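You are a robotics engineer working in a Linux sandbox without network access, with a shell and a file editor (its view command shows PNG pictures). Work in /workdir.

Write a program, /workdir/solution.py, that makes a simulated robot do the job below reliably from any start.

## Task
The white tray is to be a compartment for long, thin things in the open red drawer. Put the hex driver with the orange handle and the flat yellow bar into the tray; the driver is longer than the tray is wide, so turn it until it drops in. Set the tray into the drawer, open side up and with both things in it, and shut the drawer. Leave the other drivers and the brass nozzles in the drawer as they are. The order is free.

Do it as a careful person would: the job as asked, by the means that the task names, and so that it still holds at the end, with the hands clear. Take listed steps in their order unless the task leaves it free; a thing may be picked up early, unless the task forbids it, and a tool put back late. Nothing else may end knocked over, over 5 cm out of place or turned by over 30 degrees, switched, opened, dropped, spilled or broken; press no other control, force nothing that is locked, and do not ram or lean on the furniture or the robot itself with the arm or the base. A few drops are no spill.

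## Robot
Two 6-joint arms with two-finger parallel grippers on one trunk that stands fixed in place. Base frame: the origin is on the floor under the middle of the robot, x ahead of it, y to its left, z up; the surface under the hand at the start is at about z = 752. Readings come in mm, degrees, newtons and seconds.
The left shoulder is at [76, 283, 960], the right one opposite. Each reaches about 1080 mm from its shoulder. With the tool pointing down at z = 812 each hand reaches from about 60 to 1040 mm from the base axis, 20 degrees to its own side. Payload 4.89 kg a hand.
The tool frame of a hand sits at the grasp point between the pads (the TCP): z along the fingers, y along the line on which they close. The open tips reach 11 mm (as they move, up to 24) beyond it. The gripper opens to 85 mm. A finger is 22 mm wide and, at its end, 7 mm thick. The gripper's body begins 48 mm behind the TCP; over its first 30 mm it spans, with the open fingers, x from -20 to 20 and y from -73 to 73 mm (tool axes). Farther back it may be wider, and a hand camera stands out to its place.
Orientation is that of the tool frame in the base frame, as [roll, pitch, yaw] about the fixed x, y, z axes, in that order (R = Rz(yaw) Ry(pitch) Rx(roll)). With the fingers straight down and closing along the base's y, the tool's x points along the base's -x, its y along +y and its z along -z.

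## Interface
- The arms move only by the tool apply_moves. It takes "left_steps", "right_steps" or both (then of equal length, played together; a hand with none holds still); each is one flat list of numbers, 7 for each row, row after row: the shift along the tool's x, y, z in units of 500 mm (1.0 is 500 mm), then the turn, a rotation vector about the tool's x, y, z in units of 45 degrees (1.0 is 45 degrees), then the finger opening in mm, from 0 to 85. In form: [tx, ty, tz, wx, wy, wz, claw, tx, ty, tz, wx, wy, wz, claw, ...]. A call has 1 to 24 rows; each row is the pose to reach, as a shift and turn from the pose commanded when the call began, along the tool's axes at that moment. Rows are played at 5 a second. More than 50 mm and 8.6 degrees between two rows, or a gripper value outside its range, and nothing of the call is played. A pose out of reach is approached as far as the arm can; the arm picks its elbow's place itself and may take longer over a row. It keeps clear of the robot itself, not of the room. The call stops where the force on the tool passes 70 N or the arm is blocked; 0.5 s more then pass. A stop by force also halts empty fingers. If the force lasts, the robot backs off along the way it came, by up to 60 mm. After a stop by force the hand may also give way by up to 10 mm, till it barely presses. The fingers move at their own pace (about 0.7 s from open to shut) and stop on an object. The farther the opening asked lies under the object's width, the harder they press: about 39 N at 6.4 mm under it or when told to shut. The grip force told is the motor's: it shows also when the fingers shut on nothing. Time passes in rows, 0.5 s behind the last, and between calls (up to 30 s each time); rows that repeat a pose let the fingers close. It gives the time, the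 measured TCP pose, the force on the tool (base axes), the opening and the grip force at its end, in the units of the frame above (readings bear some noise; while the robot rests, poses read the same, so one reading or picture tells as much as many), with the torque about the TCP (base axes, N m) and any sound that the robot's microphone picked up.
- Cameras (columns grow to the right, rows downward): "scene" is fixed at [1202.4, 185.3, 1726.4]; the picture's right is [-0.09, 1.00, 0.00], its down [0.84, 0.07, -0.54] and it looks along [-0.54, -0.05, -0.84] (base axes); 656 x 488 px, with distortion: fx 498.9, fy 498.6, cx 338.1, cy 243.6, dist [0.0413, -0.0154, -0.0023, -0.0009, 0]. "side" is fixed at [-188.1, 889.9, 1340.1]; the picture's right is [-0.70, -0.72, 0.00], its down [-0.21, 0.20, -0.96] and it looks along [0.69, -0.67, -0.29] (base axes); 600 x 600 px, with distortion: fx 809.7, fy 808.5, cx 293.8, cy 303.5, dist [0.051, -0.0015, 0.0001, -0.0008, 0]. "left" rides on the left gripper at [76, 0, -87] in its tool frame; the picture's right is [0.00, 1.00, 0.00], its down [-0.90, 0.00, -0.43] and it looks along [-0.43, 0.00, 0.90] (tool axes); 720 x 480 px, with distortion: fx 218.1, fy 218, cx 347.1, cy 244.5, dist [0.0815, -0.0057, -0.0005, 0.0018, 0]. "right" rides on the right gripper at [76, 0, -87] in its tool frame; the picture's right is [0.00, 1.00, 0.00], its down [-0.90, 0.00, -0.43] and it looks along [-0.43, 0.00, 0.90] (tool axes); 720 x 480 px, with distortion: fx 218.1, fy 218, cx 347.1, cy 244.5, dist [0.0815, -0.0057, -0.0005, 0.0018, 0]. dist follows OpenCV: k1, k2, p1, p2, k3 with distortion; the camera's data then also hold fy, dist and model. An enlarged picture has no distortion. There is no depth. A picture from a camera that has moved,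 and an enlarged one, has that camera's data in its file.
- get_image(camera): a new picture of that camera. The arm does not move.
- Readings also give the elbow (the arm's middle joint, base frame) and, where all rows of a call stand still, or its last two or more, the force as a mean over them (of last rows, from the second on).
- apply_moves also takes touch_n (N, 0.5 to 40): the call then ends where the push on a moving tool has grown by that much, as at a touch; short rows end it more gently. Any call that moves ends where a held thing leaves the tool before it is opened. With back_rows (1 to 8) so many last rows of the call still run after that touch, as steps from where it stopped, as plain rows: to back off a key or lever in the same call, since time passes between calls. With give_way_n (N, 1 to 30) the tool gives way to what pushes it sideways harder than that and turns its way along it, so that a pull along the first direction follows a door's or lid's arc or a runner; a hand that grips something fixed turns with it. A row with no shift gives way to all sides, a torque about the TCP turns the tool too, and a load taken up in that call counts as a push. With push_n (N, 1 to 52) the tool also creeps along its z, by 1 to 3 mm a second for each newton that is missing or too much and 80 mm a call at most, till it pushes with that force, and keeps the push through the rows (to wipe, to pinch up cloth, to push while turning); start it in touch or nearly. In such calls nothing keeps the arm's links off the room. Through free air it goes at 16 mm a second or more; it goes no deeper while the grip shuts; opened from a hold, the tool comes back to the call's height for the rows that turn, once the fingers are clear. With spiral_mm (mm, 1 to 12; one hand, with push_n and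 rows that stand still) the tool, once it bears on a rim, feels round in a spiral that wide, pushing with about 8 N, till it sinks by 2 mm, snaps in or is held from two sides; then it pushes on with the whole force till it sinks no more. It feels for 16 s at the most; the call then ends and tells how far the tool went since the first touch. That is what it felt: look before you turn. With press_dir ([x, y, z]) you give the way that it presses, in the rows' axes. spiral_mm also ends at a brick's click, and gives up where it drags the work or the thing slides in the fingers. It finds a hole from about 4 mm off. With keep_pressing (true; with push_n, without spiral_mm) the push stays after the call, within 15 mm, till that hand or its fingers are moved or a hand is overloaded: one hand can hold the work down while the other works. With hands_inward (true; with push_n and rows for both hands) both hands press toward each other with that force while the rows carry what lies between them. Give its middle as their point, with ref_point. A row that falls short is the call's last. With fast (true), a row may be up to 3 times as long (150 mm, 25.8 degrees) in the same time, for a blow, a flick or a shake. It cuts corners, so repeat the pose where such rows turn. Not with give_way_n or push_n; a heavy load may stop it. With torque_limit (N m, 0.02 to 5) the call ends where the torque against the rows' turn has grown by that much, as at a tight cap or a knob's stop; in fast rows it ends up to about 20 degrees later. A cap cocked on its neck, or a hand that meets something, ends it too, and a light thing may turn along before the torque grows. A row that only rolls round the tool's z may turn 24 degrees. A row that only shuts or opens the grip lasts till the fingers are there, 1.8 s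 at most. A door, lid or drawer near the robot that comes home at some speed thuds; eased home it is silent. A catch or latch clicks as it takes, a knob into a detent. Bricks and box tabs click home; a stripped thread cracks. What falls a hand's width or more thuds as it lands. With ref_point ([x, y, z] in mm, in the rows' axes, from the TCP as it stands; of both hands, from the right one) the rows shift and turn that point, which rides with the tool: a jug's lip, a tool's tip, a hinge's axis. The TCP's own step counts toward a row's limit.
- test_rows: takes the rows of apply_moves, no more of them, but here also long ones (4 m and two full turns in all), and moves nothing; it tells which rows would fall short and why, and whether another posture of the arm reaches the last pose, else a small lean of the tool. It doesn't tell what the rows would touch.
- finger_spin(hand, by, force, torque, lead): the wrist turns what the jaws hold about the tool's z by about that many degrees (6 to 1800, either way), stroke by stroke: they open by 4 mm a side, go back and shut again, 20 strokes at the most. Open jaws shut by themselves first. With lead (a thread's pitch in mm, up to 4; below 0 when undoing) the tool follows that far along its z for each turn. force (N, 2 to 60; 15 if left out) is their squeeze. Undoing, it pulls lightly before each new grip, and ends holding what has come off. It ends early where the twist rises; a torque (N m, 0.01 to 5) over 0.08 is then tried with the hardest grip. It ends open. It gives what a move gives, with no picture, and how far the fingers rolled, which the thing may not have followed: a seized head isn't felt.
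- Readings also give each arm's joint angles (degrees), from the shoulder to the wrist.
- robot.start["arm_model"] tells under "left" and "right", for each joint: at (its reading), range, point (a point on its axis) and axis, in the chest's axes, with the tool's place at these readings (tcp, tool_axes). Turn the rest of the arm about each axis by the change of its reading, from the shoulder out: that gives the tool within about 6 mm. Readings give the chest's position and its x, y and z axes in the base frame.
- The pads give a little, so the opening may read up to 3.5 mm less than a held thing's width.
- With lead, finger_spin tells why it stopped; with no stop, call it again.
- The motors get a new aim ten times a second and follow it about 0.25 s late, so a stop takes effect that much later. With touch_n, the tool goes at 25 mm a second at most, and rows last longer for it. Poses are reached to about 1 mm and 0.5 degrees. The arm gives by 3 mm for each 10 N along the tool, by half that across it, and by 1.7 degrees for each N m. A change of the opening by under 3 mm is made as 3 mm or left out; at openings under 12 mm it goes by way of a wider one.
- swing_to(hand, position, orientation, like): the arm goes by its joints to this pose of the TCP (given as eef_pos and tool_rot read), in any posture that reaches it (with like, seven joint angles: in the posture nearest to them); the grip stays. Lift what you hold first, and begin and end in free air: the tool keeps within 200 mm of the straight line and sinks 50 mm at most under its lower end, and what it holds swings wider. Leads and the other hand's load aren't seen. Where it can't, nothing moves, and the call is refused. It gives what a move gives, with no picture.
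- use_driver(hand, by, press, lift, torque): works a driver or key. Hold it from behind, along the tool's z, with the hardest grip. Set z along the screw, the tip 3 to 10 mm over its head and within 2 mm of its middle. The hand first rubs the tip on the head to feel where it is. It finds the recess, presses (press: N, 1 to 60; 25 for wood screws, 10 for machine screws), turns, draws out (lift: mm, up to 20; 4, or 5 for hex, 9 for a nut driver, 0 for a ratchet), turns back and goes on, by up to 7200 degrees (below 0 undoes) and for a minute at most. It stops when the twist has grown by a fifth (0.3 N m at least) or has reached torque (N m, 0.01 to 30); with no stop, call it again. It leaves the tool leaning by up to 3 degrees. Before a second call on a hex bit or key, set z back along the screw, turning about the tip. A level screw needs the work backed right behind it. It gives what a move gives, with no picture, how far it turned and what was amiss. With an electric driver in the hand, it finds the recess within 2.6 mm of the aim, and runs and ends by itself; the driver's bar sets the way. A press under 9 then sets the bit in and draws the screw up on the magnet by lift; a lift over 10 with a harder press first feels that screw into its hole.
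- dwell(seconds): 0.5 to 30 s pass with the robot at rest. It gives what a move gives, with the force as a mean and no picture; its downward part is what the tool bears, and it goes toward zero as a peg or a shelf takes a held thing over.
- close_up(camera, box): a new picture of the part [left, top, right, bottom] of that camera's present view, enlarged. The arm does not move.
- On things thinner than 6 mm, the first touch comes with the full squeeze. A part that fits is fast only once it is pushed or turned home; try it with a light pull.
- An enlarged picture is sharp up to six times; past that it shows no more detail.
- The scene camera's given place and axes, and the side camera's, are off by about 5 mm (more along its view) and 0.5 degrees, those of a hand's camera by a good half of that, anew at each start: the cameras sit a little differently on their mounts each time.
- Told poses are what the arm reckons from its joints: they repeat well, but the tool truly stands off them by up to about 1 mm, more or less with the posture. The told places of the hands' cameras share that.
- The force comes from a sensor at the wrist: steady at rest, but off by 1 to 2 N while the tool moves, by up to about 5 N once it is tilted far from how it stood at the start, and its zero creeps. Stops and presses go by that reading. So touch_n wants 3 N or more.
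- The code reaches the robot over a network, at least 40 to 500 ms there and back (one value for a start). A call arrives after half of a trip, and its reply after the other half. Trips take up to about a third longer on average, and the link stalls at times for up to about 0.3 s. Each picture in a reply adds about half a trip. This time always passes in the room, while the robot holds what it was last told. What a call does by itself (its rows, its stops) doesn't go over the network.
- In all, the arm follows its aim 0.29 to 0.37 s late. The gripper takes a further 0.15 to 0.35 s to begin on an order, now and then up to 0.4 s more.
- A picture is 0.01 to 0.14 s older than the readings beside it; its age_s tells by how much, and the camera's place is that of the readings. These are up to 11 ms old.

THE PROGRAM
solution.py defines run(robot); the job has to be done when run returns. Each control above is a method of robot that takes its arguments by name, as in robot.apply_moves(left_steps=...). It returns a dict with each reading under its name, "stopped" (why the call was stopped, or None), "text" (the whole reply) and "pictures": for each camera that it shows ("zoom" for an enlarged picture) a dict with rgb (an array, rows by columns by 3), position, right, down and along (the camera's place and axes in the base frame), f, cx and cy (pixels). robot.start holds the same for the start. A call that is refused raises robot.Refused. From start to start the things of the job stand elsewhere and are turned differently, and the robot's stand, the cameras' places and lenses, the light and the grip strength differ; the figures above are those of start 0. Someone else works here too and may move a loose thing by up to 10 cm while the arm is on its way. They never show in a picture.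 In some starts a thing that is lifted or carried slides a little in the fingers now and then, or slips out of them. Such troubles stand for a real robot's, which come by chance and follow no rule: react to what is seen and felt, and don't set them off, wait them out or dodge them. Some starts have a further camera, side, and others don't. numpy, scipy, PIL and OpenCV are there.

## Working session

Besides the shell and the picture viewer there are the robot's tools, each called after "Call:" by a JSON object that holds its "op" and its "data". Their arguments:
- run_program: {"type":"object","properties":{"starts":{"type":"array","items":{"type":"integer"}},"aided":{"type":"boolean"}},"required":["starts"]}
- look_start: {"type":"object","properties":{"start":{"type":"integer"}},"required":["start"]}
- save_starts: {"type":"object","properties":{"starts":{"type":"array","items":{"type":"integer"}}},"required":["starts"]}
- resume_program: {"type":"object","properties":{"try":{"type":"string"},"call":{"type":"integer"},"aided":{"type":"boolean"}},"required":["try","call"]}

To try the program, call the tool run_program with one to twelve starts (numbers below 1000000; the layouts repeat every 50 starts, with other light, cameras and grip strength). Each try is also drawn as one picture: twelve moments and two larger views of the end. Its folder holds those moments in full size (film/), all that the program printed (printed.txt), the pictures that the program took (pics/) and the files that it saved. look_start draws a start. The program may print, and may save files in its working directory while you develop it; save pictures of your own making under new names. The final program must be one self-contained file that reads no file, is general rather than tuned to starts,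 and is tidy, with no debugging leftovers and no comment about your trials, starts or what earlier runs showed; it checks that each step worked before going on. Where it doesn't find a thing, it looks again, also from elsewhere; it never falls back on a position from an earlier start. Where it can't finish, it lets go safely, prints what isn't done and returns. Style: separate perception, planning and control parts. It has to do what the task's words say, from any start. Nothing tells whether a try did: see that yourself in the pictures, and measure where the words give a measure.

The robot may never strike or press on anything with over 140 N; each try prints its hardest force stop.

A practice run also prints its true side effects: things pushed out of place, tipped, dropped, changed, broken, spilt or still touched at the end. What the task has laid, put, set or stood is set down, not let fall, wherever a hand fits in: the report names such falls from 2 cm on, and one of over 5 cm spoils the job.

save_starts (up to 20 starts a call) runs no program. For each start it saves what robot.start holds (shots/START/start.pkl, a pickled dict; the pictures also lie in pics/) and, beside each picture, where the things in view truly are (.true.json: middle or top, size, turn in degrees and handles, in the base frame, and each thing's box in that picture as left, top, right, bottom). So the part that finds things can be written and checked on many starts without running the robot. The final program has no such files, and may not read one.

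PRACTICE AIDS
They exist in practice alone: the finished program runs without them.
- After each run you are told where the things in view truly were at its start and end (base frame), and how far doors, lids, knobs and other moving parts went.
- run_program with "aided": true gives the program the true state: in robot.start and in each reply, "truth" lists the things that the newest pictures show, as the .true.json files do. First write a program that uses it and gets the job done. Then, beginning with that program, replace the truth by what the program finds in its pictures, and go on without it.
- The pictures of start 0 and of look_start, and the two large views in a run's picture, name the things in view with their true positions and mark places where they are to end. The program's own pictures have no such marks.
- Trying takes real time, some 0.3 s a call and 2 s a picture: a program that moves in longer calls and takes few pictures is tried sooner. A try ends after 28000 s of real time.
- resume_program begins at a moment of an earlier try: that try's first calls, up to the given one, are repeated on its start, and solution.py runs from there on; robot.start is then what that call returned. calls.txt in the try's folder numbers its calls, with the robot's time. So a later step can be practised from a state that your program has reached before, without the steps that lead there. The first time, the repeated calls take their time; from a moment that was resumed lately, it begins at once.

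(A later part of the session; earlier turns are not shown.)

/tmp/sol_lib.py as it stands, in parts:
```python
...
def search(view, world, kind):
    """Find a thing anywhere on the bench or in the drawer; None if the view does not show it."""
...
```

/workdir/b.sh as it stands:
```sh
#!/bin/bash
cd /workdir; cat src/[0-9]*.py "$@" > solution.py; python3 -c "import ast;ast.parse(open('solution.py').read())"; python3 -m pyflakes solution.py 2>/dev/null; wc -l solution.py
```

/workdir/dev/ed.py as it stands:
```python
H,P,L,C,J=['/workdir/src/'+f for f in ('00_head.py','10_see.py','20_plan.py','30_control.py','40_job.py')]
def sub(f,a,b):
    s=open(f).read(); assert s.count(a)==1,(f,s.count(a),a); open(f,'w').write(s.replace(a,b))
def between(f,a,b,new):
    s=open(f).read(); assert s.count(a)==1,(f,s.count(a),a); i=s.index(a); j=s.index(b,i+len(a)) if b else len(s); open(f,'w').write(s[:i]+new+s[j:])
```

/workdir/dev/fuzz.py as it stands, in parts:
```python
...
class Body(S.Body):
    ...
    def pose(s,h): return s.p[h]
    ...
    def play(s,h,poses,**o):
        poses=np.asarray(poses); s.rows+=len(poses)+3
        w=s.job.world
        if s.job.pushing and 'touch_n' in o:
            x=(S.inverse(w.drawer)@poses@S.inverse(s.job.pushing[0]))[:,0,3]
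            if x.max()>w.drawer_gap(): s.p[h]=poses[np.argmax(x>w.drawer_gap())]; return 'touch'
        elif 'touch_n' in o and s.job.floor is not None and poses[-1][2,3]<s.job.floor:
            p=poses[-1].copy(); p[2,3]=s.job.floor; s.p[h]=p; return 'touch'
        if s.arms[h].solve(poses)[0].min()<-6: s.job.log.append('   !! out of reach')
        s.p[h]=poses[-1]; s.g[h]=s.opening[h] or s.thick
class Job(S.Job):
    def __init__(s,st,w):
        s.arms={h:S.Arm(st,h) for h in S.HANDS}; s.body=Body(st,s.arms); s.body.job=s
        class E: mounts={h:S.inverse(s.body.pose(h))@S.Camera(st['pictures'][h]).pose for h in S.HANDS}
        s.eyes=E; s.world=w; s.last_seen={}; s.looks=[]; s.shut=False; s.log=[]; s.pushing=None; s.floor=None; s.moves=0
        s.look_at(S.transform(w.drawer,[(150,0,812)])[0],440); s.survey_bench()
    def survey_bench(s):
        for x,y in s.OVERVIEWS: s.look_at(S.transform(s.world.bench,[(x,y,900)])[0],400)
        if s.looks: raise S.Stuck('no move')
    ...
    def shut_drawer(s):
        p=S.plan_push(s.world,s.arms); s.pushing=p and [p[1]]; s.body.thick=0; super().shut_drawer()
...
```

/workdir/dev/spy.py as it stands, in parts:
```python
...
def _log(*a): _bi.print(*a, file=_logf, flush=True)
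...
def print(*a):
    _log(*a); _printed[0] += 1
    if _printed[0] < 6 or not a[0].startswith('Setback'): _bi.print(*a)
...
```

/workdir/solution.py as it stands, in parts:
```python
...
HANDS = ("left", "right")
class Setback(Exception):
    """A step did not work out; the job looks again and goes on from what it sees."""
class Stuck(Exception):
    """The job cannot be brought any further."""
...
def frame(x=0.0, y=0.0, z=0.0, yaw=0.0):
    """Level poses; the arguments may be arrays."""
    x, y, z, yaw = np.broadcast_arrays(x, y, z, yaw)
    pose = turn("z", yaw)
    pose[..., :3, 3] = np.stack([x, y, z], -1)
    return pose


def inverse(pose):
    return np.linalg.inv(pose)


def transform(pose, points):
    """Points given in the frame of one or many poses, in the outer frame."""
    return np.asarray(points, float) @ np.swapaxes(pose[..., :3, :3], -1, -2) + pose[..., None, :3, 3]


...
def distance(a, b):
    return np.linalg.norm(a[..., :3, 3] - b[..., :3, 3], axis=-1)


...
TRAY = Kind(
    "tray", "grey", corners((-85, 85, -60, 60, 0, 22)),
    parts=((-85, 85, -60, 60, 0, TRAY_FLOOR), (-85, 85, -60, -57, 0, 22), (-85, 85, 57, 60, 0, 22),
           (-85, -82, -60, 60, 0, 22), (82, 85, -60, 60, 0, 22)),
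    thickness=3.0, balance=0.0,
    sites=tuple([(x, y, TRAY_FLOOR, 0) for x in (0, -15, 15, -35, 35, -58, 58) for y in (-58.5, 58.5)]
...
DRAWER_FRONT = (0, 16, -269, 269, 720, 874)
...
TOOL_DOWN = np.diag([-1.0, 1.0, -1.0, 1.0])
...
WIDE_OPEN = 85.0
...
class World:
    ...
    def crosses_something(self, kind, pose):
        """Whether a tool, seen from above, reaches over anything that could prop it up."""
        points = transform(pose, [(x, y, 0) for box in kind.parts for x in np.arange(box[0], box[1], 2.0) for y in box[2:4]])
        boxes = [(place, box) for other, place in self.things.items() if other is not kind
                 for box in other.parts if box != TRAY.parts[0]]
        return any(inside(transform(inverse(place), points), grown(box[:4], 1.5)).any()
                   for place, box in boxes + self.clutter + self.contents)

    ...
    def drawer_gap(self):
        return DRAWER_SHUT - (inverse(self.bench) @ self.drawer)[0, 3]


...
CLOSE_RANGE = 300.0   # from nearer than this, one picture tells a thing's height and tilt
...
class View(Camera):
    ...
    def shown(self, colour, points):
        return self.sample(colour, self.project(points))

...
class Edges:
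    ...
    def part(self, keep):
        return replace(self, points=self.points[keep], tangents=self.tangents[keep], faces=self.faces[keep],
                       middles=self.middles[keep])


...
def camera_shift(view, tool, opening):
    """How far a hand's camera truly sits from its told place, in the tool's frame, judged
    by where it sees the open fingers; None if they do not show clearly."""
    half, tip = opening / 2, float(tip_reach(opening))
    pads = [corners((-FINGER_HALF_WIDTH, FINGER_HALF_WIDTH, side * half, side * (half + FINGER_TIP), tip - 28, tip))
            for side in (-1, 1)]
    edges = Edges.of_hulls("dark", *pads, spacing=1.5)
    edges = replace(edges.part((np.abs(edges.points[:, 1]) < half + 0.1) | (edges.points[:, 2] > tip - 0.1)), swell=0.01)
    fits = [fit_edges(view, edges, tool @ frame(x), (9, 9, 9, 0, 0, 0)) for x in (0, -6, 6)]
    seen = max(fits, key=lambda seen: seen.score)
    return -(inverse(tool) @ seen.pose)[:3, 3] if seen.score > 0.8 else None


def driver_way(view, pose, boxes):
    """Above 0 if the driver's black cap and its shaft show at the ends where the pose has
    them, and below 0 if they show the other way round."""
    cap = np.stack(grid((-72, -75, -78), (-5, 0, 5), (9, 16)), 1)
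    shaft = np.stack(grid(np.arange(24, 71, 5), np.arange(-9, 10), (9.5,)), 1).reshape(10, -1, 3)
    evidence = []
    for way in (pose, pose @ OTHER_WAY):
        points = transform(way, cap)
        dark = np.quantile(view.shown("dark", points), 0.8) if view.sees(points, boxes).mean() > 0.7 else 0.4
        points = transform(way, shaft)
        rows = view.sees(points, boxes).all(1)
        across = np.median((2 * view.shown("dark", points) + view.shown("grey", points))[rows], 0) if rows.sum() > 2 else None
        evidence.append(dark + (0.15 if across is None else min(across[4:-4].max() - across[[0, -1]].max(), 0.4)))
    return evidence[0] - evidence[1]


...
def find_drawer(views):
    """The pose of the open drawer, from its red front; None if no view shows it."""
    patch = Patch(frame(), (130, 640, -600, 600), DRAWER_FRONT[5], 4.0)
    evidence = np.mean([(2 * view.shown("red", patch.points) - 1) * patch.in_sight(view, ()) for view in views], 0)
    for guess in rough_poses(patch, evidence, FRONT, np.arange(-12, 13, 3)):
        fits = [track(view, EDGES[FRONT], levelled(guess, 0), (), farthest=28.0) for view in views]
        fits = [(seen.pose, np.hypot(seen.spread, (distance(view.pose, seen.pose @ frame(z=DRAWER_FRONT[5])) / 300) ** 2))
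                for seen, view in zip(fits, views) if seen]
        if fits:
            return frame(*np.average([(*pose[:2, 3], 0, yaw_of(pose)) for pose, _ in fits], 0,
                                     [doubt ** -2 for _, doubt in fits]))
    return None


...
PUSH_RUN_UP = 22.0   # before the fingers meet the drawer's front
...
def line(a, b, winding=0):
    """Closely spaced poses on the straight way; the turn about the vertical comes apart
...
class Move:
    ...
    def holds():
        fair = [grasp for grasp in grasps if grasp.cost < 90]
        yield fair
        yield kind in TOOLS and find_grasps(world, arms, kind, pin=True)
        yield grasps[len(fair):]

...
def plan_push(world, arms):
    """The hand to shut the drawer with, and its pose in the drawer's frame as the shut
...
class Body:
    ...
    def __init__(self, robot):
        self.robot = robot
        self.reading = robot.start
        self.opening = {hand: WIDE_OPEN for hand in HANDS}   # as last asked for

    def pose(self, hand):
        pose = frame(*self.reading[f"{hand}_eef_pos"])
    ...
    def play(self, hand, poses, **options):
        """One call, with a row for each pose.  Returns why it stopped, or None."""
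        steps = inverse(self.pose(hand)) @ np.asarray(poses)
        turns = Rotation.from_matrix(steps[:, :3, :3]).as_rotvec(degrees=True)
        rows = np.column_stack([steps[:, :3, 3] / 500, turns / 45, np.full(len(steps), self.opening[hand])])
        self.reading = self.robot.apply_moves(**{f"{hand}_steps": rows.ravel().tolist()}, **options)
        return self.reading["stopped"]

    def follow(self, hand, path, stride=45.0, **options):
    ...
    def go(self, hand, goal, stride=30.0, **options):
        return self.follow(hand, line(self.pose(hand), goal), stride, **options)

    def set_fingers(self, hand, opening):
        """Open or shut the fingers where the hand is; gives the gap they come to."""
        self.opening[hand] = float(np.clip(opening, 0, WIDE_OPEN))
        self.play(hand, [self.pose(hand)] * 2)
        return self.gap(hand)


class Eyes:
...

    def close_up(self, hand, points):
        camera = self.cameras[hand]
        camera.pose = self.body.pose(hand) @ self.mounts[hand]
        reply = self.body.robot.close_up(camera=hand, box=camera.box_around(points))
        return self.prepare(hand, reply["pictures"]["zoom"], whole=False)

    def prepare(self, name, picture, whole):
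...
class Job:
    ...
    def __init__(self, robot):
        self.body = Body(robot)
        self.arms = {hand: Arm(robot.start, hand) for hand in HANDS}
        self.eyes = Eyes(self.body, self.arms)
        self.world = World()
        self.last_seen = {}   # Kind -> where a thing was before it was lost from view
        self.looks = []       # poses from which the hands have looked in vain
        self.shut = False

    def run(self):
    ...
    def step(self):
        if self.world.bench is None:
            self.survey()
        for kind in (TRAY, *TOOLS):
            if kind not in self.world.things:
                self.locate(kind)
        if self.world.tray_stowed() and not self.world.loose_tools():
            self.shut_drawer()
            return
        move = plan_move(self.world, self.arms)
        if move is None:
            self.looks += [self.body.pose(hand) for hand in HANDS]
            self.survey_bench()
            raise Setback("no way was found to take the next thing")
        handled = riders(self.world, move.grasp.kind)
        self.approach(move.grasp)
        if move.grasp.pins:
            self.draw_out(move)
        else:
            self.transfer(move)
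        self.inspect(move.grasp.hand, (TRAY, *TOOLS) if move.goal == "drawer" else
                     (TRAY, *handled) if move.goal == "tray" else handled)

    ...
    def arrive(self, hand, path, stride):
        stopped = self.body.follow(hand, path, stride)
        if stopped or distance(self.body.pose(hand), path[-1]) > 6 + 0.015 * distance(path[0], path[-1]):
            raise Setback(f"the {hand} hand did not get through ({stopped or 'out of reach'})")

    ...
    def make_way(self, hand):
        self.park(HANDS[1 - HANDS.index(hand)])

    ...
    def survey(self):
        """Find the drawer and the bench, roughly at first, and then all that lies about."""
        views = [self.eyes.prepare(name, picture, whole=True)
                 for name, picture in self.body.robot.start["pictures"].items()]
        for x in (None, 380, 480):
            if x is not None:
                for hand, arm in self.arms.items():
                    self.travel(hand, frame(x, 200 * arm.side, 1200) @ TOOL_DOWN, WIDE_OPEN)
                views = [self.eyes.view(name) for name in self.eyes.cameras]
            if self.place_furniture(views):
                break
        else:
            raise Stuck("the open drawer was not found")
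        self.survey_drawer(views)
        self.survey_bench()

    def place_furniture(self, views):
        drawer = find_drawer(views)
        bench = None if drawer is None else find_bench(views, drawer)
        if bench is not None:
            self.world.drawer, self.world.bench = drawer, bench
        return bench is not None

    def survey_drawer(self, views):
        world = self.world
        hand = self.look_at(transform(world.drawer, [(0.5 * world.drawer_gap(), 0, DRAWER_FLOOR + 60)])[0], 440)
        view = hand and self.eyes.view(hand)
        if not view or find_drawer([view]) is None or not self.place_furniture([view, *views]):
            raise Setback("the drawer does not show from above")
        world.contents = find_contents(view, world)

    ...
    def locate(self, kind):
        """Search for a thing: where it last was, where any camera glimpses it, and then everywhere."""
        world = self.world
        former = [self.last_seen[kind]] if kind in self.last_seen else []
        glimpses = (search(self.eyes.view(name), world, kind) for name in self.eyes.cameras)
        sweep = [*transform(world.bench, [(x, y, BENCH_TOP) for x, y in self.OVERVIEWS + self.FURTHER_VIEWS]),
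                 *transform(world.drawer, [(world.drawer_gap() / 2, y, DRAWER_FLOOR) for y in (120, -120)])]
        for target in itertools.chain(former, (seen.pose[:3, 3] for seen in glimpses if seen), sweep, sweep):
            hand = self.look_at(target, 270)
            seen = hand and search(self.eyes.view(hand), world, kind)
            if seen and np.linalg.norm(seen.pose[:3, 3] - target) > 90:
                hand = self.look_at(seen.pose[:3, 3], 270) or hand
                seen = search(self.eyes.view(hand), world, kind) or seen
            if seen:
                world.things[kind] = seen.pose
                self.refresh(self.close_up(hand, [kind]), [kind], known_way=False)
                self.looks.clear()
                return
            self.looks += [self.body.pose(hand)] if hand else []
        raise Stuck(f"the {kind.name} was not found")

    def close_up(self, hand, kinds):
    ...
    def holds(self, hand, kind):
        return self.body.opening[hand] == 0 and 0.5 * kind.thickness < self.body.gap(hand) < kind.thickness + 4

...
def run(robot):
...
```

Call:
{"op": "run_program", "data": {"starts": [77,78,79,125,173,159,156,224], "aided": true}}

```text
start 77: the program ran to its end; ended at 199 s after 85 calls; force stops 0; side effects: none; picture: runs/016_start77/film.png
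truly, at the start (base frame, mm): hex driver middle [816.0, 196.0, 910.0], turned -134.0 degrees; white sorting tray top [957.0, -71.0, 903.0], turned 125.0 degrees; test bar middle [746.0, -249.0, 905.0], turned 41.0 degrees; sorting tray middle [957.0, -71.0, 911.0], turned 125.0 degrees; inside of the third island drawer top [594.0, -83.0, 752.0], turned -90.0 degrees; third island drawer middle [536.0, -83.0, 784.0], slid to 300.0 (shut 0.0, open 312.0); hex driver middle [647.0, 32.0, 762.0], turned -77.0 degrees; hex driver middle [456.0, 37.0, 762.0], turned -78.0 degrees; brass nozzle middle [548.0, -293.0, 762.0], turned -77.0 degrees; brass nozzle middle [547.0, -257.0, 762.0], turned -104.0 degrees; brass nozzle middle [548.0, -203.0, 762.0], turned -84.0 degrees; brass nozzle middle [549.0, -164.0, 762.0], turned -76.0 degrees; brass nozzle middle [548.0, -110.0, 762.0], turned -97.0 degrees
truly, at the end (base frame, mm): hex driver middle [837.0, 22.0, 765.0], turned -78.0 degrees; test bar middle [877.0, 30.0, 760.0], turned -78.0 degrees; sorting tray middle [853.0, 23.0, 763.0], turned 102.0 degrees; third island drawer middle [836.0, -83.0, 784.0], slid to -0.0 (shut 0.0, open 312.0)
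truly, parts that move: third island drawer slides from 0 (shut) to 312 (open) mm: 300 at the start, -0 to 300 on the way, -0 at the end; white printer model dial turns from 0 (shut) to 60 (open) degrees: -0 at the start, -0 to -0 on the way, -0 at the end; white printer gantry slides from -100 (shut) to 10 (open) mm: -0 at the start, -0 to -0 on the way, -0 at the end; white printer bed carriage slides from -50 (shut) to 30 (open) mm: -0 at the start, -0 to -0 on the way, -0 at the end; white printer print head slides from -90 (shut) to 90 (open) mm: 0 at the start, 0 to 0 on the way, 0 at the end; third pull-out board slides from 0 (shut) to 300 (open) mm: 0 at the start, 0 to 0 on the way, 0 at the end; second island drawer slides from 0 (shut) to 312 (open) mm: 0 at the start, 0 to 0 on the way, 0 at the end; second pull-out board slides from 0 (shut) to 300 (open) mm: 0 at the start, 0 to 0 on the way, 0 at the end
Gave up: the drawer stopped 9 mm short of home. Not done: the drawer is not shut.
calls 85 time 198.7 cpu 22

start 78: the program ran to its end; ended at 201 s after 81 calls; force stops 0; side effects: none; picture: runs/016_start78/film.png
truly, at the start (base frame, mm): hex driver middle [727.0, 206.0, 910.0], turned 119.0 degrees; white sorting tray top [937.0, -151.0, 903.0], turned 16.0 degrees; test bar middle [725.0, -209.0, 905.0], turned 109.0 degrees; sorting tray middle [937.0, -151.0, 911.0], turned 16.0 degrees; inside of the third island drawer top [494.0, -133.0, 752.0], turned -90.0 degrees; third island drawer middle [436.0, -133.0, 784.0], slid to 300.0 (shut 0.0, open 312.0); brass nozzle middle [448.0, -253.0, 762.0], turned -84.0 degrees; brass nozzle middle [447.0, -307.0, 762.0], turned -104.0 degrees; brass nozzle middle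 [448.0, -343.0, 762.0], turned -77.0 degrees; brass nozzle middle [449.0, -214.0, 762.0], turned -76.0 degrees; brass nozzle middle [448.0, -160.0, 762.0], turned -97.0 degrees; white printer model dial middle [915.0, -375.0, 940.0], turned to -0.0 degrees (shut 0.0, open 60.0)
truly, at the end (base frame, mm): hex driver middle [737.0, -36.0, 765.0], turned 102.0 degrees; test bar middle [778.0, -25.0, 760.0], turned -78.0 degrees; sorting tray middle [753.0, -29.0, 763.0], turned 102.0 degrees; third island drawer middle [736.0, -133.0, 784.0], slid to -0.0 (shut 0.0, open 312.0)
truly, parts that move: third island drawer slides from 0 (shut) to 312 (open) mm: 300 at the start, -0 to 300 on the way, -0 at the end; white printer model dial turns from 0 (shut) to 60 (open) degrees: -0 at the start, -0 to -0 on the way, -0 at the end; white printer print head slides from -90 (shut) to 90 (open) mm: 0 at the start, 0 to 0 on the way, 0 at the end; white printer gantry slides from -100 (shut) to 10 (open) mm: -0 at the start, -0 to -0 on the way, -0 at the end; white printer bed carriage slides from -50 (shut) to 30 (open) mm: -0 at the start, -0 to -0 on the way, -0 at the end; third pull-out board slides from 0 (shut) to 300 (open) mm: 0 at the start, 0 to 0 on the way, 0 at the end; second island drawer slides from 0 (shut) to 312 (open) mm: 0 at the start, 0 to 0 on the way, 0 at the end; second pull-out board slides from 0 (shut) to 300 (open) mm: 0 at the start, 0 to 0 on the way, 0 at the end
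Setback: the fingers missed the tray.
Done: both things lie in the tray, the tray is in the drawer, and the drawer is shut.
calls 81 time 200.9 cpu 26

start 79: the program ran to its end; ended at 260 s after 115 calls; force stops 0; side effects: none; picture: runs/016_start79/film.png
truly, at the start (base frame, mm): hex driver middle [783.0, 0.0, 910.0], turned 71.0 degrees; white sorting tray top [913.0, 210.0, 903.0], turned 147.0 degrees; test bar middle [805.0, -209.0, 905.0], turned 98.0 degrees; sorting tray middle [913.0, 210.0, 911.0], turned 147.0 degrees; inside of the third island drawer top [544.0, -33.0, 752.0], turned -90.0 degrees; third island drawer middle [486.0, -33.0, 784.0], slid to 300.0 (shut 0.0, open 312.0); hex driver middle [597.0, 82.0, 762.0], turned -77.0 degrees; hex driver middle [406.0, 87.0, 762.0], turned -78.0 degrees; brass nozzle middle [497.0, -207.0, 762.0], turned -104.0 degrees; brass nozzle middle [498.0, -153.0, 762.0], turned -84.0 degrees; brass nozzle middle [498.0, -243.0, 762.0], turned -77.0 degrees; brass nozzle middle [499.0, -114.0, 762.0], turned -76.0 degrees; brass nozzle middle [498.0, -60.0, 762.0], turned -97.0 degrees
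truly, at the end (base frame, mm): hex driver middle [801.0, 79.0, 765.0], turned -82.0 degrees; test bar middle [839.0, 86.0, 760.0], turned 105.0 degrees; sorting tray middle [806.0, 79.0, 763.0], turned 102.0 degrees; third island drawer middle [786.0, -33.0, 784.0], slid to -0.0 (shut 0.0, open 312.0)
truly, parts that move: third island drawer slides from 0 (shut) to 312 (open) mm: 300 at the start, -0 to 300 on the way, -0 at the end; white printer gantry slides from -100 (shut) to 10 (open) mm: -0 at the start, -0 to -0 on the way, -0 at the end; white printer model dial turns from 0 (shut) to 60 (open) degrees: -0 at the start, -0 to -0 on the way, -0 at the end; white printer bed carriage slides from -50 (shut) to 30 (open) mm: -0 at the start, -0 to -0 on the way, -0 at the end; third pull-out board slides from 0 (shut) to 300 (open) mm: 0 at the start, 0 to 0 on the way, 0 at the end; second island drawer slides from 0 (shut) to 312 (open) mm: 0 at the start, 0 to 0 on the way, 0 at the end; second pull-out board slides from 0 (shut) to 300 (open) mm: 0 at the start, 0 to 0 on the way, 0 at the end
Setback: the left hand did not get through (stopped in row 11 (left hand): the held thing left the tool; the commanded pose is now the measured one).
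Setback: the left hand did not get through (stopped in row 4 (left hand): the held thing left the tool; the commanded pose is now the measured one).
Setback: the left hand did not get through (stopped in row 4 (left hand): the held thing left the tool; the commanded pose is now the measured one).
Done: both things lie in the tray, the tray is in the drawer, and the drawer is shut.
calls 115 time 259.9 cpu 34

start 125: the program ran to its end; ended at 180 s after 82 calls; force stops 0; side effects: none; picture: runs/016_start125/film.png
truly, at the start (base frame, mm): hex driver middle [817.0, -12.0, 910.0], turned -76.0 degrees; white sorting tray top [963.0, 13.0, 903.0], turned 62.0 degrees; test bar middle [773.0, -325.0, 905.0], turned -17.0 degrees; sorting tray middle [963.0, 13.0, 911.0], turned 62.0 degrees; inside of the third island drawer top [644.0, 17.0, 752.0], turned -90.0 degrees; third island drawer middle [586.0, 17.0, 784.0], slid to 300.0 (shut 0.0, open 312.0); hex driver middle [506.0, 137.0, 762.0], turned -78.0 degrees; hex driver middle [697.0, 132.0, 762.0], turned -77.0 degrees; brass nozzle middle [598.0, -10.0, 762.0], turned -97.0 degrees; brass nozzle middle [599.0, -64.0, 762.0], turned -76.0 degrees
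truly, at the end (base frame, mm): hex driver middle [888.0, 107.0, 765.0], turned -77.0 degrees; test bar middle [929.0, 115.0, 760.0], turned 102.0 degrees; sorting tray middle [905.0, 112.0, 763.0], turned 102.0 degrees; third island drawer middle [886.0, 17.0, 784.0], slid to -0.0 (shut 0.0, open 312.0)
truly, parts that move: third island drawer slides from 0 (shut) to 312 (open) mm: 300 at the start, -0 to 300 on the way, -0 at the end; white printer model dial turns from 0 (shut) to 60 (open) degrees: -0 at the start, -0 to -0 on the way, -0 at the end; white printer print head slides from -90 (shut) to 90 (open) mm: 0 at the start, 0 to 0 on the way, 0 at the end; white printer gantry slides from -100 (shut) to 10 (open) mm: -0 at the start, -0 to -0 on the way, -0 at the end; white printer bed carriage slides from -50 (shut) to 30 (open) mm: -0 at the start, -0 to -0 on the way, -0 at the end; third pull-out board slides from 0 (shut) to 300 (open) mm: 0 at the start, 0 to 0 on the way, 0 at the end; fourth island drawer slides from 0 (shut) to 312 (open) mm: 0 at the start, 0 to 0 on the way, 0 at the end; white printer home button slides from 0 (shut) to 3 (open) mm: -0 at the start, -0 to -0 on the way, -0 at the end
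Done: both things lie in the tray, the tray is in the drawer, and the drawer is shut.
calls 82 time 179.6 cpu 22

start 173: the program ran to its end; ended at 226 s after 95 calls; force stops 0; side effects: none; picture: runs/016_start173/film.png
truly, at the start (base frame, mm): hex driver middle [820.0, -31.0, 910.0], turned 3.0 degrees; white sorting tray top [1006.0, 54.0, 903.0], turned 106.0 degrees; test bar middle [823.0, -99.0, 905.0], turned -15.0 degrees; sorting tray middle [1006.0, 54.0, 911.0], turned 106.0 degrees; inside of the third island drawer top [644.0, -83.0, 752.0], turned -90.0 degrees; third island drawer middle [586.0, -83.0, 784.0], slid to 300.0 (shut 0.0, open 312.0); hex driver middle [506.0, 37.0, 762.0], turned -78.0 degrees; hex driver middle [697.0, 32.0, 762.0], turned -77.0 degrees; brass nozzle middle [598.0, -293.0, 762.0], turned -77.0 degrees; brass nozzle middle [597.0, -257.0, 762.0], turned -104.0 degrees
truly, at the end (base frame, mm): hex driver middle [886.0, 23.0, 765.0], turned -78.0 degrees; test bar middle [926.0, 34.0, 760.0], turned -78.0 degrees; sorting tray middle [903.0, 28.0, 763.0], turned 102.0 degrees; third island drawer middle [886.0, -83.0, 784.0], slid to -0.0 (shut 0.0, open 312.0)
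truly, parts that move: third island drawer slides from 0 (shut) to 312 (open) mm: 300 at the start, -0 to 300 on the way, -0 at the end; white printer print head slides from -90 (shut) to 90 (open) mm: 0 at the start, 0 to 0 on the way, 0 at the end; white printer gantry slides from -100 (shut) to 10 (open) mm: -0 at the start, -0 to -0 on the way, -0 at the end; white printer model dial turns from 0 (shut) to 60 (open) degrees: -0 at the start, -0 to -0 on the way, -0 at the end; white printer bed carriage slides from -50 (shut) to 30 (open) mm: -0 at the start, -0 to -0 on the way, -0 at the end; third pull-out board slides from 0 (shut) to 300 (open) mm: 0 at the start, 0 to 0 on the way, 0 at the end; second island drawer slides from 0 (shut) to 312 (open) mm: 0 at the start, 0 to 0 on the way, 0 at the end
Setback: the left hand did not get through (stopped in row 4 (left hand): the held thing left the tool; the commanded pose is now the measured one).
Done: both things lie in the tray, the tray is in the drawer, and the drawer is shut.
calls 95 time 225.7 cpu 27

start 159: the program ran to its end; ended at 232 s after 109 calls; force stops 0; side effects: none; picture: runs/016_start159/film.png
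truly, at the start (base frame, mm): hex driver middle [820.0, 318.0, 910.0], turned -1.0 degrees; white sorting tray top [988.0, 26.0, 903.0], turned -13.0 degrees; test bar middle [1045.0, -111.0, 905.0], turned 174.0 degrees; sorting tray middle [988.0, 26.0, 911.0], turned -13.0 degrees; inside of the third island drawer top [594.0, -33.0, 752.0], turned -90.0 degrees; third island drawer middle [536.0, -33.0, 784.0], slid to 300.0 (shut 0.0, open 312.0); brass nozzle middle [548.0, -243.0, 762.0], turned -77.0 degrees; brass nozzle middle [547.0, -207.0, 762.0], turned -104.0 degrees; brass nozzle middle [548.0, -153.0, 762.0], turned -84.0 degrees; brass nozzle middle [549.0, -114.0, 762.0], turned -76.0 degrees; printed cube middle [980.0, 295.0, 914.0], turned 0.0 degrees; brass nozzle middle [548.0, -60.0, 762.0], turned -97.0 degrees
truly, at the end (base frame, mm): hex driver middle [836.0, 67.0, 765.0], turned 101.0 degrees; test bar middle [879.0, 69.0, 760.0], turned -80.0 degrees; sorting tray middle [853.0, 69.0, 763.0], turned 102.0 degrees; third island drawer middle [836.0, -33.0, 784.0], slid to -0.0 (shut 0.0, open 312.0)
truly, parts that move: third island drawer slides from 0 (shut) to 312 (open) mm: 300 at the start, -0 to 300 on the way, -0 at the end; white printer model dial turns from 0 (shut) to 60 (open) degrees: -0 at the start, -0 to -0 on the way, -0 at the end; white printer print head slides from -90 (shut) to 90 (open) mm: 0 at the start, 0 to 0 on the way, 0 at the end; white printer gantry slides from -100 (shut) to 10 (open) mm: -0 at the start, -0 to -0 on the way, -0 at the end; white printer bed carriage slides from -50 (shut) to 30 (open) mm: -0 at the start, -0 to -0 on the way, -0 at the end; second island drawer slides from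 0 (shut) to 312 (open) mm: 0 at the start, 0 to 0 on the way, 0 at the end
Done: both things lie in the tray, the tray is in the drawer, and the drawer is shut.
calls 109 time 231.5 cpu 26

start 156: the program ran to its end; ended at 166 s after 71 calls; force stops 0; side effects: none; picture: runs/016_start156/film.png
truly, at the start (base frame, mm): hex driver middle [719.0, 183.0, 910.0], turned -2.0 degrees; white sorting tray top [727.0, 52.0, 903.0], turned 37.0 degrees; test bar middle [885.0, -172.0, 905.0], turned 28.0 degrees; sorting tray middle [727.0, 52.0, 911.0], turned 37.0 degrees; inside of the third island drawer top [544.0, 117.0, 752.0], turned -90.0 degrees; third island drawer middle [486.0, 117.0, 784.0], slid to 300.0 (shut 0.0, open 312.0); brass nozzle middle [498.0, -93.0, 762.0], turned -77.0 degrees; brass nozzle middle [497.0, -57.0, 762.0], turned -104.0 degrees; brass nozzle middle [498.0, -3.0, 762.0], turned -84.0 degrees; brass nozzle middle [499.0, 36.0, 762.0], turned -76.0 degrees; brass nozzle middle [498.0, 90.0, 762.0], turned -97.0 degrees; hex driver middle [597.0, 232.0, 762.0], turned -77.0 degrees
truly, at the end (base frame, mm): hex driver middle [790.0, 205.0, 765.0], turned -77.0 degrees; test bar middle [830.0, 220.0, 760.0], turned -76.0 degrees; sorting tray middle [807.0, 208.0, 763.0], turned -78.0 degrees; third island drawer middle [786.0, 117.0, 784.0], slid to -0.0 (shut 0.0, open 312.0)
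truly, parts that move: third island drawer slides from 0 (shut) to 312 (open) mm: 300 at the start, -0 to 300 on the way, -0 at the end; white printer model dial turns from 0 (shut) to 60 (open) degrees: -0 at the start, -0 to -0 on the way, -0 at the end; white printer gantry slides from -100 (shut) to 10 (open) mm: -0 at the start, -0 to -0 on the way, -0 at the end; white printer bed carriage slides from -50 (shut) to 30 (open) mm: -0 at the start, -0 to -0 on the way, -0 at the end; third pull-out board slides from 0 (shut) to 300 (open) mm: 0 at the start, 0 to 0 on the way, 0 at the end; fourth island drawer slides from 0 (shut) to 312 (open) mm: 0 at the start, 0 to 0 on the way, 0 at the end; white printer home button slides from 0 (shut) to 3 (open) mm: -0 at the start, -0 to -0 on the way, -0 at the end; white printer load and eject button slides from 0 (shut) to 3 (open) mm: -0 at the start, -0 to -0 on the way, -0 at the end
Setback: the bar cannot be taken as planned.
Done: both things lie in the tray, the tray is in the drawer, and the drawer is shut.
calls 71 time 165.8 cpu 23

start 224: the program ran to its end; ended at 213 s after 95 calls; force stops 0; side effects: none; picture: runs/016_start224/film.png
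truly, at the start (base frame, mm): hex driver middle [716.0, 189.0, 910.0], turned 30.0 degrees; white sorting tray top [768.0, 28.0, 903.0], turned 3.0 degrees; test bar middle [915.0, -231.0, 905.0], turned 175.0 degrees; sorting tray middle [768.0, 28.0, 911.0], turned 3.0 degrees; inside of the third island drawer top [544.0, 17.0, 752.0], turned -90.0 degrees; third island drawer middle [486.0, 17.0, 784.0], slid to 300.0 (shut 0.0, open 312.0); brass nozzle middle [498.0, -193.0, 762.0], turned -77.0 degrees; brass nozzle middle [497.0, -157.0, 762.0], turned -104.0 degrees; brass nozzle middle [498.0, -103.0, 762.0], turned -84.0 degrees; hex driver middle [597.0, 132.0, 762.0], turned -77.0 degrees; hex driver middle [406.0, 137.0, 762.0], turned -78.0 degrees; brass nozzle middle [499.0, -64.0, 762.0], turned -76.0 degrees; white printer model dial middle [965.0, -225.0, 940.0], turned to -0.0 degrees (shut 0.0, open 60.0)
truly, at the end (base frame, mm): hex driver middle [786.0, 119.0, 765.0], turned -77.0 degrees; test bar middle [825.0, 137.0, 760.0], turned 104.0 degrees; sorting tray middle [802.0, 124.0, 763.0], turned -78.0 degrees; third island drawer middle [786.0, 17.0, 784.0], slid to -0.0 (shut 0.0, open 312.0)
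truly, parts that move: third island drawer slides from 0 (shut) to 312 (open) mm: 300 at the start, -0 to 300 on the way, -0 at the end; white printer model dial turns from 0 (shut) to 60 (open) degrees: -0 at the start, -0 to -0 on the way, -0 at the end; white printer print head slides from -90 (shut) to 90 (open) mm: 0 at the start, 0 to 0 on the way, 0 at the end; white printer gantry slides from -100 (shut) to 10 (open) mm: -0 at the start, -0 to -0 on the way, -0 at the end; white printer bed carriage slides from -50 (shut) to 30 (open) mm: -0 at the start, -0 to -0 on the way, -0 at the end; second island drawer slides from 0 (shut) to 312 (open) mm: 0 at the start, 0 to 0 on the way, 0 at the end; third pull-out board slides from 0 (shut) to 300 (open) mm: 0 at the start, 0 to 0 on the way, 0 at the end; white printer home button slides from 0 (shut) to 3 (open) mm: -0 at the start, -0 to -0 on the way, -0 at the end
Setback: the bar cannot be taken as planned.
Done: both things lie in the tray, the tray is in the drawer, and the drawer is shut.
calls 95 time 213.2 cpu 26
```

```bash
cd /workdir; grep -E "drawer|bench|shift" runs/016_start77/log.txt | grep -v MOVE | cut -c1-150| head -12; tail -4 runs/016_start77/log.txt | cut -c1-150; echo; grep -B6 -A5 "missed" runs/016_start78/log.txt | cut -c1-170; echo; grep -E "MOVE|left the tool|lower" runs/016_start79/log.txt | cut -c1-110
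cat > dev/t36.py <<'E'
import glob,re,numpy as np,pickle
o=[]
for f in sorted(glob.glob('/workdir/runs/01[3-9]*/log.txt')):
    t=open(f).read(); s=int(re.search(r'start(\d+)',f)[1])
    d=re.findall(r'drawer \(array\(\[\s*(\S+?)\s*,',t); b=re.findall(r'bench \[\s*(\S+)',t); p=re.findall(r't\S+ \w+ \[(\S+), \S+, 86[\d.]+\].*gap 0',t)
    if not p: continue
    B=round((float(b[-1])-26)/50)*50+26
    print(s,'drawer err',[round(float(x)-B+298,1) for x in d],'bench err',[round(float(x)-B,1) for x in b],'stop',round(float(p[-1])-B,1))
E
python dev/t36.py
```

```text
   #0 shift [ 1.8 -4.6  0.7]
   #0 shift [-2.7  0.7  2. ]
   #0 drawer (array([376.7, -81.2]), 0.1)
   #0 bench [676.7 -80.6]
   #3 shift [ 2.1 -4.7  0.5]
   #3 drawer (array([375.7, -77.1]), -0.02)
   #3 drawer (array([376.3, -79.8]), 0.06)
   #3 bench [676.3 -79.5]
   #6 shift [-2.8 -0.6  2. ]
   #10 shift [ 1.9 -4.6  0.3]
Gave up: the drawer stopped 9 mm short of home. Not done: the drawer is not shut.
   #72 settle bar [576.1  30.3 760. ] yaw -78.1 tilt 0.0  ERR [-0.5 -0.9  0. ] yaw -0.1 tt 0 sc 0.93 sh 1.00
   #81 t189.2 left [659.1, -79.4, 864.3] F [-2.2, -1.4, 0.2] gap 0.0 ['stopped in row 7 (left hand): TOUCH']
Gave up: the drawer stopped 9 mm short of home. Not done: the drawer is not shut.
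calls 85 time 198.7 cpu 22

   #11 search driver [725.  202.5 910. ] yaw 119.6 tilt 0.0  ERR [-2.   3.5  0. ] yaw 0.6 tt 0 sc 0.93 sh 1.00
   #11 search bar [ 725.8 -209.7  905. ] yaw 109.1 tilt 0.0  ERR [-0.9 -0.5  0. ] yaw 0.1 tt 0 sc 0.96 sh 1.00
   #12 settle bar [ 726.3 -208.8  905. ] yaw 109.1 tilt 0.0  ERR [-0.2 -1.3  0. ] yaw 0.1 tt 0 sc 1.00 sh 1.00
   clutter [(457, 499, 71, 38), (522, 351, 22, 15), (451, 292, 21, 16), (470, 104, 26, 13)]
MOVE #12 t26.4 right tray -> bench tilt 12 skew 0 cant 0 at [ 2. 58.] open 21 bal 0 cost 6
   #14 settle tray [ 937.7 -149.8  911. ] yaw 16.4 tilt 0.0  ERR [1.  0.9 0. ] yaw 0.4 tt 0 sc 1.00 sh 0.84
Setback: the fingers missed the tray.
   #22 shift [-1.9 -0.2 -5.6]
   #22 search tray [881.2 -71.1 911. ] yaw 14.4 tilt 0.0  ERR [-0.3  2.   0. ] yaw 0.4 tt 0 sc 1.00 sh 1.00
   #24 shift [-1.9 -0.5 -4.9]
   #24 search tray [881.2 -70.6 911. ] yaw 14.2 tilt 0.0  ERR [-0.2  2.5  0. ] yaw 0.2 tt 0 sc 1.00 sh 1.00
   #25 settle tray [881.2 -70.7 911. ] yaw 14.2 tilt 0.0  ERR [-0.2  2.4  0. ] yaw 0.2 tt 0 sc 1.00 sh 1.00

MOVE #12 t30.1 left driver -> tray tilt 0 skew 0 cant 0 at [-24.   0.] open 37 bal 1 cost 0
   #24 lower True [-0.5  0.2 -0. ]
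MOVE #27 t68.7 left bar -> tray tilt 35 skew 0 cant 0 at [-5.  0.] open 34 bal 1 cost 18
   #36 t91.0 left [878.1, 72.9, 966.8] F [-0.5, 0.0, -0.2] gap 0.0 ['stopped in row 11 (left hand): the held t
Setback: the left hand did not get through (stopped in row 11 (left hand): the held thing left the tool; the c
MOVE #41 t97.4 left bar -> tray tilt 12 skew 0 cant 0 at [-2.  0.] open 34 bal 1 cost 6
   #52 lower True [-0.1 -0.4  1.4]
MOVE #55 t124.5 left tray -> drawer tilt 0 skew 0 cant 0 at [ 0. 58.] open 21 bal 1 cost 11
   #61 t138.1 left [881.1, 161.5, 964.7] F [-0.7, 0.2, -1.1] gap 0.0 ['stopped in row 4 (left hand): the held 
Setback: the left hand did not get through (stopped in row 4 (left hand): the held thing left the tool; the co
MOVE #72 t153.4 left tray -> drawer tilt 0 skew 0 cant 0 at [ 0. 58.] open 21 bal 1 cost 7
   #78 t168.4 left [882.9, 160.1, 965.0] F [-0.2, 0.2, -1.0] gap 0.0 ['stopped in row 4 (left hand): the held 
Setback: the left hand did not get through (stopped in row 4 (left hand): the held thing left the tool; the co
MOVE #89 t182.8 left tray -> drawer tilt 0 skew 0 cant 0 at [ 0. 58.] open 21 bal 1 cost 2
   #102 lower True [ 0.2 -0.1 -3.7]
20 drawer err [-2.8, -3.7, -3.7] bench err [1.2, 0.3] stop -14.5
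21 drawer err [-0.7, -1.3, -0.9] bench err [-2.7, -1.9] stop -16.9
22 drawer err [-2.1, -2.0, -2.0] bench err [-1.1, -2.1] stop -17.5
23 drawer err [-0.3, -1.4, -0.7] bench err [0.7, 0.3] stop -16.5
24 drawer err [-1.6, -3.5, -2.4] bench err [3.4, 1.6] stop -16.8
25 drawer err [-2.0, 0.4, -1.0] bench err [4.0, 2.0] stop -17.4
26 drawer err [-6.9, -0.5, -0.7] bench err [-0.9, -1.7] stop -17.0
9 drawer err [1.1, -0.5, 0.3] bench err [0.1, -0.7] stop -17.2
28 drawer err [-0.6, -2.9, -1.6] bench err [-0.6, -1.6] stop -13.7
29 drawer err [-3.0, -2.0, -2.6] bench err [-2.0, -2.7] stop -17.3
125 drawer err [1.4, -2.9, 0.0] bench err [-0.6, -1.0] stop -17.4
156 drawer err [-2.6, -2.5, -2.6] bench err [-2.6, -2.6] stop -16.8
159 drawer err [-2.0, -3.3, -2.6] bench err [-4.0, -4.6] stop -17.7
173 drawer err [-2.6, -2.3, -2.5] bench err [-0.6, -0.5] stop -17.1
224 drawer err [-3.1, -2.9, -3.0] bench err [-0.1, -1.0] stop -16.6
77 drawer err [-1.3, -2.3, -1.7] bench err [0.7, 0.3] stop -16.9
78 drawer err [-0.4, -1.2, -0.9] bench err [-1.4, -1.9] stop -14.7
79 drawer err [0.3, 1.4, 0.7] bench err [0.3, 0.7] stop -17.0
```

```bash
cd /workdir/dev; export PYTHONPATH=.:$PYTHONPATH; cat > e44.py <<'E'
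from ed import *
between(J, '''    def shut_drawer(self):''', '''def run(robot):''', '''    def shut_drawer(self):
        plan = plan_push(self.world, self.arms)
        if plan is None:
            raise Stuck("neither hand can push the drawer home")
        hand, push = plan
        self.make_way(hand)
        start = self.world.drawer @ frame(-PUSH_RUN_UP) @ push
        self.travel(hand, frame(z=70) @ start, 0.0)
        self.arrive(hand, line(self.body.pose(hand), start), 20.0)
        for _ in range(3):
            if self.push_drawer(hand, push) and self.world.drawer_gap() < 8:
                self.shut = True
                return
        raise Stuck(f"the drawer stopped {self.world.drawer_gap():.0f} mm short of home")

    def push_drawer(self, hand, push):
        """Meet the drawer's front softly, slide it in and ease it home.  Tells whether it came to a stop."""
        body, world = self.body, self.world
        gap = world.drawer_gap()
        for travel, stride, force in ((8, 2.0, 12), (gap - 22, 5.0, 12), (gap + 14, 1.0, 10)):
            stopped = body.go(hand, world.drawer @ frame(max(travel, 8)) @ push, stride, touch_n=force)
            if stopped:
                break
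        travelled = (inverse(world.drawer) @ body.pose(hand))[0, 3] - push[0, 3]
        world.drawer = world.drawer @ frame(max(travelled, 0))
        body.go(hand, world.drawer @ frame(-2 * PUSH_RUN_UP) @ push, 15.0)
        return stopped is not None


''')
E
python e44.py; sed -i 's/x=(S.inverse(w.drawer)@poses@S.inverse(s.job.pushing\[0\]))\[:,0,3\]/x=(S.inverse(w.drawer)@poses)[:,0,3]-s.job.pushing[0][0,3]/' fuzz.py; python fuzz.py 0:3; cd ..; ./b.sh; awk 'length>120 {print FILENAME": "FNR": "length}' src/*.py; python3 -m pyflakes --version; grep -n "def force" src/*.py; grep -c "\.force(" solution.py
```

```text
ok 3 of 3 cpu 7.5 moves [0 0 0 2 1]
1890 solution.py
src/00_head.py: 302: 125
src/10_see.py: 295: 121
src/10_see.py: 312: 126
src/10_see.py: 422: 122
src/30_control.py:22:    def force(self, hand):
0
python3.13: No module named pyflakes
```

```bash
cd /workdir/dev; export PYTHONPATH=.:$PYTHONPATH; cat > e45.py <<'E'
from ed import *
sub(C, '''    def force(self, hand):
        return np.array(self.reading[f"{hand}_contact_force"])

''', '')
sub(H, '''        points = transform(pose, [(x, y, 0) for box in kind.parts for x in np.arange(box[0], box[1], 2.0) for y in box[2:4]])
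''', '''        points = transform(pose, [(x, y, 0) for box in kind.parts for x in np.arange(*box[0:2], 2.0) for y in box[2:4]])
''')
sub(P, '''    edges = replace(edges.part((np.abs(edges.points[:, 1]) < half + 0.1) | (edges.points[:, 2] > tip - 0.1)), swell=0.01)
''', '''    inner = (np.abs(edges.points[:, 1]) < half + 0.1) | (edges.points[:, 2] > tip - 0.1)
    edges = replace(edges.part(inner), swell=0.01)
''')
sub(P, '''        across = np.median((2 * view.shown("dark", points) + view.shown("grey", points))[rows], 0) if rows.sum() > 2 else None
        evidence.append(dark + (0.15 if across is None else min(across[4:-4].max() - across[[0, -1]].max(), 0.4)))
''', '''        steel = 0.15
        if rows.sum() > 2:
            across = np.median((2 * view.shown("dark", points) + view.shown("grey", points))[rows], 0)
            steel = min(across[4:-4].max() - across[[0, -1]].max(), 0.4)
        evidence.append(dark + steel)
''')
sub(P, '''        fits = [(seen.pose, np.hypot(seen.spread, (distance(view.pose, seen.pose @ frame(z=DRAWER_FRONT[5])) / 300) ** 2))
                for seen, view in zip(fits, views) if seen]
''', '''        fits = [(seen.pose, np.hypot(seen.spread, (distance(view.pose, guess) / CLOSE_RANGE) ** 2))
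                for seen, view in zip(fits, views) if seen]
''')
sub(J, '''    def close_up(self, hand, points):
''', '''    def all_views(self):
        """A view from every camera; till the robot has moved, those of the start will do."""
        start = self.body.robot.start
        if self.body.moved:
            return [self.view(name) for name in self.cameras]
        return [self.prepare(name, picture, whole=True) for name, picture in start["pictures"].items()]

    def close_up(self, hand, points):
''')
sub(C, '''        self.opening = {hand: WIDE_OPEN for hand in HANDS}   # as last asked for
''', '''        self.opening = {hand: WIDE_OPEN for hand in HANDS}   # as last asked for
        self.moved = False
''')
sub(C, '''        return self.reading["stopped"]
''', '''        self.moved = True
        return self.reading["stopped"]
''')
sub(J, '''        start = self.body.robot.start
        if self.body.moved:
            return [self.view(name) for name in self.cameras]
        return [self.prepare(name, picture, whole=True) for name, picture in start["pictures"].items()]
''', '''        if self.body.moved:
            return [self.view(name) for name in self.cameras]
        return [self.prepare(name, picture, whole=True) for name, picture in self.body.robot.start["pictures"].items()]
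''')
between(J, '''        views = [self.eyes.prepare(name, picture, whole=True)
''', '''    def place_furniture(''', '''        for x in (None, 380, 480):
            if x is not None:
                for hand, arm in self.arms.items():
                    self.travel(hand, frame(x, 200 * arm.side, 1200) @ TOOL_DOWN, WIDE_OPEN)
            views = self.eyes.all_views()
            if self.place_furniture(views):
                break
        else:
            raise Stuck("the open drawer was not found")
        self.survey_drawer(views)
        self.survey_bench()
        self.surveyed = True

''')
sub(J, '''        if self.world.bench is None:
            self.survey()
''', '''        if not self.surveyed:
            self.survey()
''')
sub(J, '''        self.shut = False
''', '''        self.surveyed = self.shut = False
''')
sub(J, '''            raise Setback("the drawer does not show from above")
''', '''            self.looks += [self.body.pose(hand)] if hand else []
            raise Setback("the drawer does not show from above")
''')
E
python e45.py; sed -i 's/s.shut=False;/s.shut=False; s.surveyed=True;/' fuzz.py; cat > unused.py <<'E'
import ast,re,collections
src=open('/workdir/solution.py').read(); t=ast.parse(src)
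words=collections.Counter(re.findall(r'\w+',src))
for n in ast.walk(t):
    if isinstance(n,(ast.FunctionDef,ast.ClassDef)) and words[n.name]<2: print('unused',n.name)
    if isinstance(n,ast.alias) and words[(n.asname or n.name)]<2: print('unused import',n.name)
    if isinstance(n,ast.FunctionDef):
        loads={x.id for x in ast.walk(n) if isinstance(x,ast.Name) and isinstance(x.ctx,ast.Load)}
        for x in ast.walk(n):
            if isinstance(x,ast.Name) and isinstance(x.ctx,ast.Store) and x.id not in loads and x.id!='_': print('unused local',n.name,x.id)
            if isinstance(x,ast.arg) and x.arg not in loads and x.arg!='self': print('unused arg',n.name,x.arg)
for n in t.body:
    if isinstance(n,ast.Assign):
        for x in ast.walk(n.targets[0]):
            if isinstance(x,ast.Name) and words[x.id]<2: print('unused const',x.id)
for i,l in enumerate(src.split('\n')):
    if len(l)>120: print('long',i+1,len(l))
E
cd ..; ./b.sh; python dev/unused.py; cat > dev/drop2.py <<'E'

_arrive = Job.arrive
_dropped = []
_rng = np.random.default_rng()
_deliver = Job.deliver
def _deliver2(s, move):
    s._move = move; return _deliver(s, move)
Job.deliver = _deliver2
def _arrive2(s, hand, path, stride):
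    m = getattr(s, '_move', None)
    if m and m.goal == 'tray' and m.grasp.kind not in _dropped and s.holds(hand, m.grasp.kind) and stride == 30.0 and len(path) > 6:
        _dropped.append(m.grasp.kind)
        local = np.abs((inverse(s.world.things[TRAY]) @ path @ inverse(m.grasp.held))[:, :2, 3])
        n = max(int(np.argmin(np.abs((local - (85, 60)).max(1) - _rng.uniform(-30, 15)))), 2)
        _arrive(s, hand, path[:n + 1], stride)
        _log('DROP', m.grasp.kind.name, local[n])
        s.body.set_fingers(hand, 40); s.body.set_fingers(hand, 0)
        raise Setback('dropped for the test')
    return _arrive(s, hand, path, stride)
Job.arrive = _arrive2
E
./b.sh dev/spy.py dev/drop2.py
```

```text
1899 solution.py
unused local plain_grasps balanced
unused const FINGER_ROOT
2012 solution.py
```

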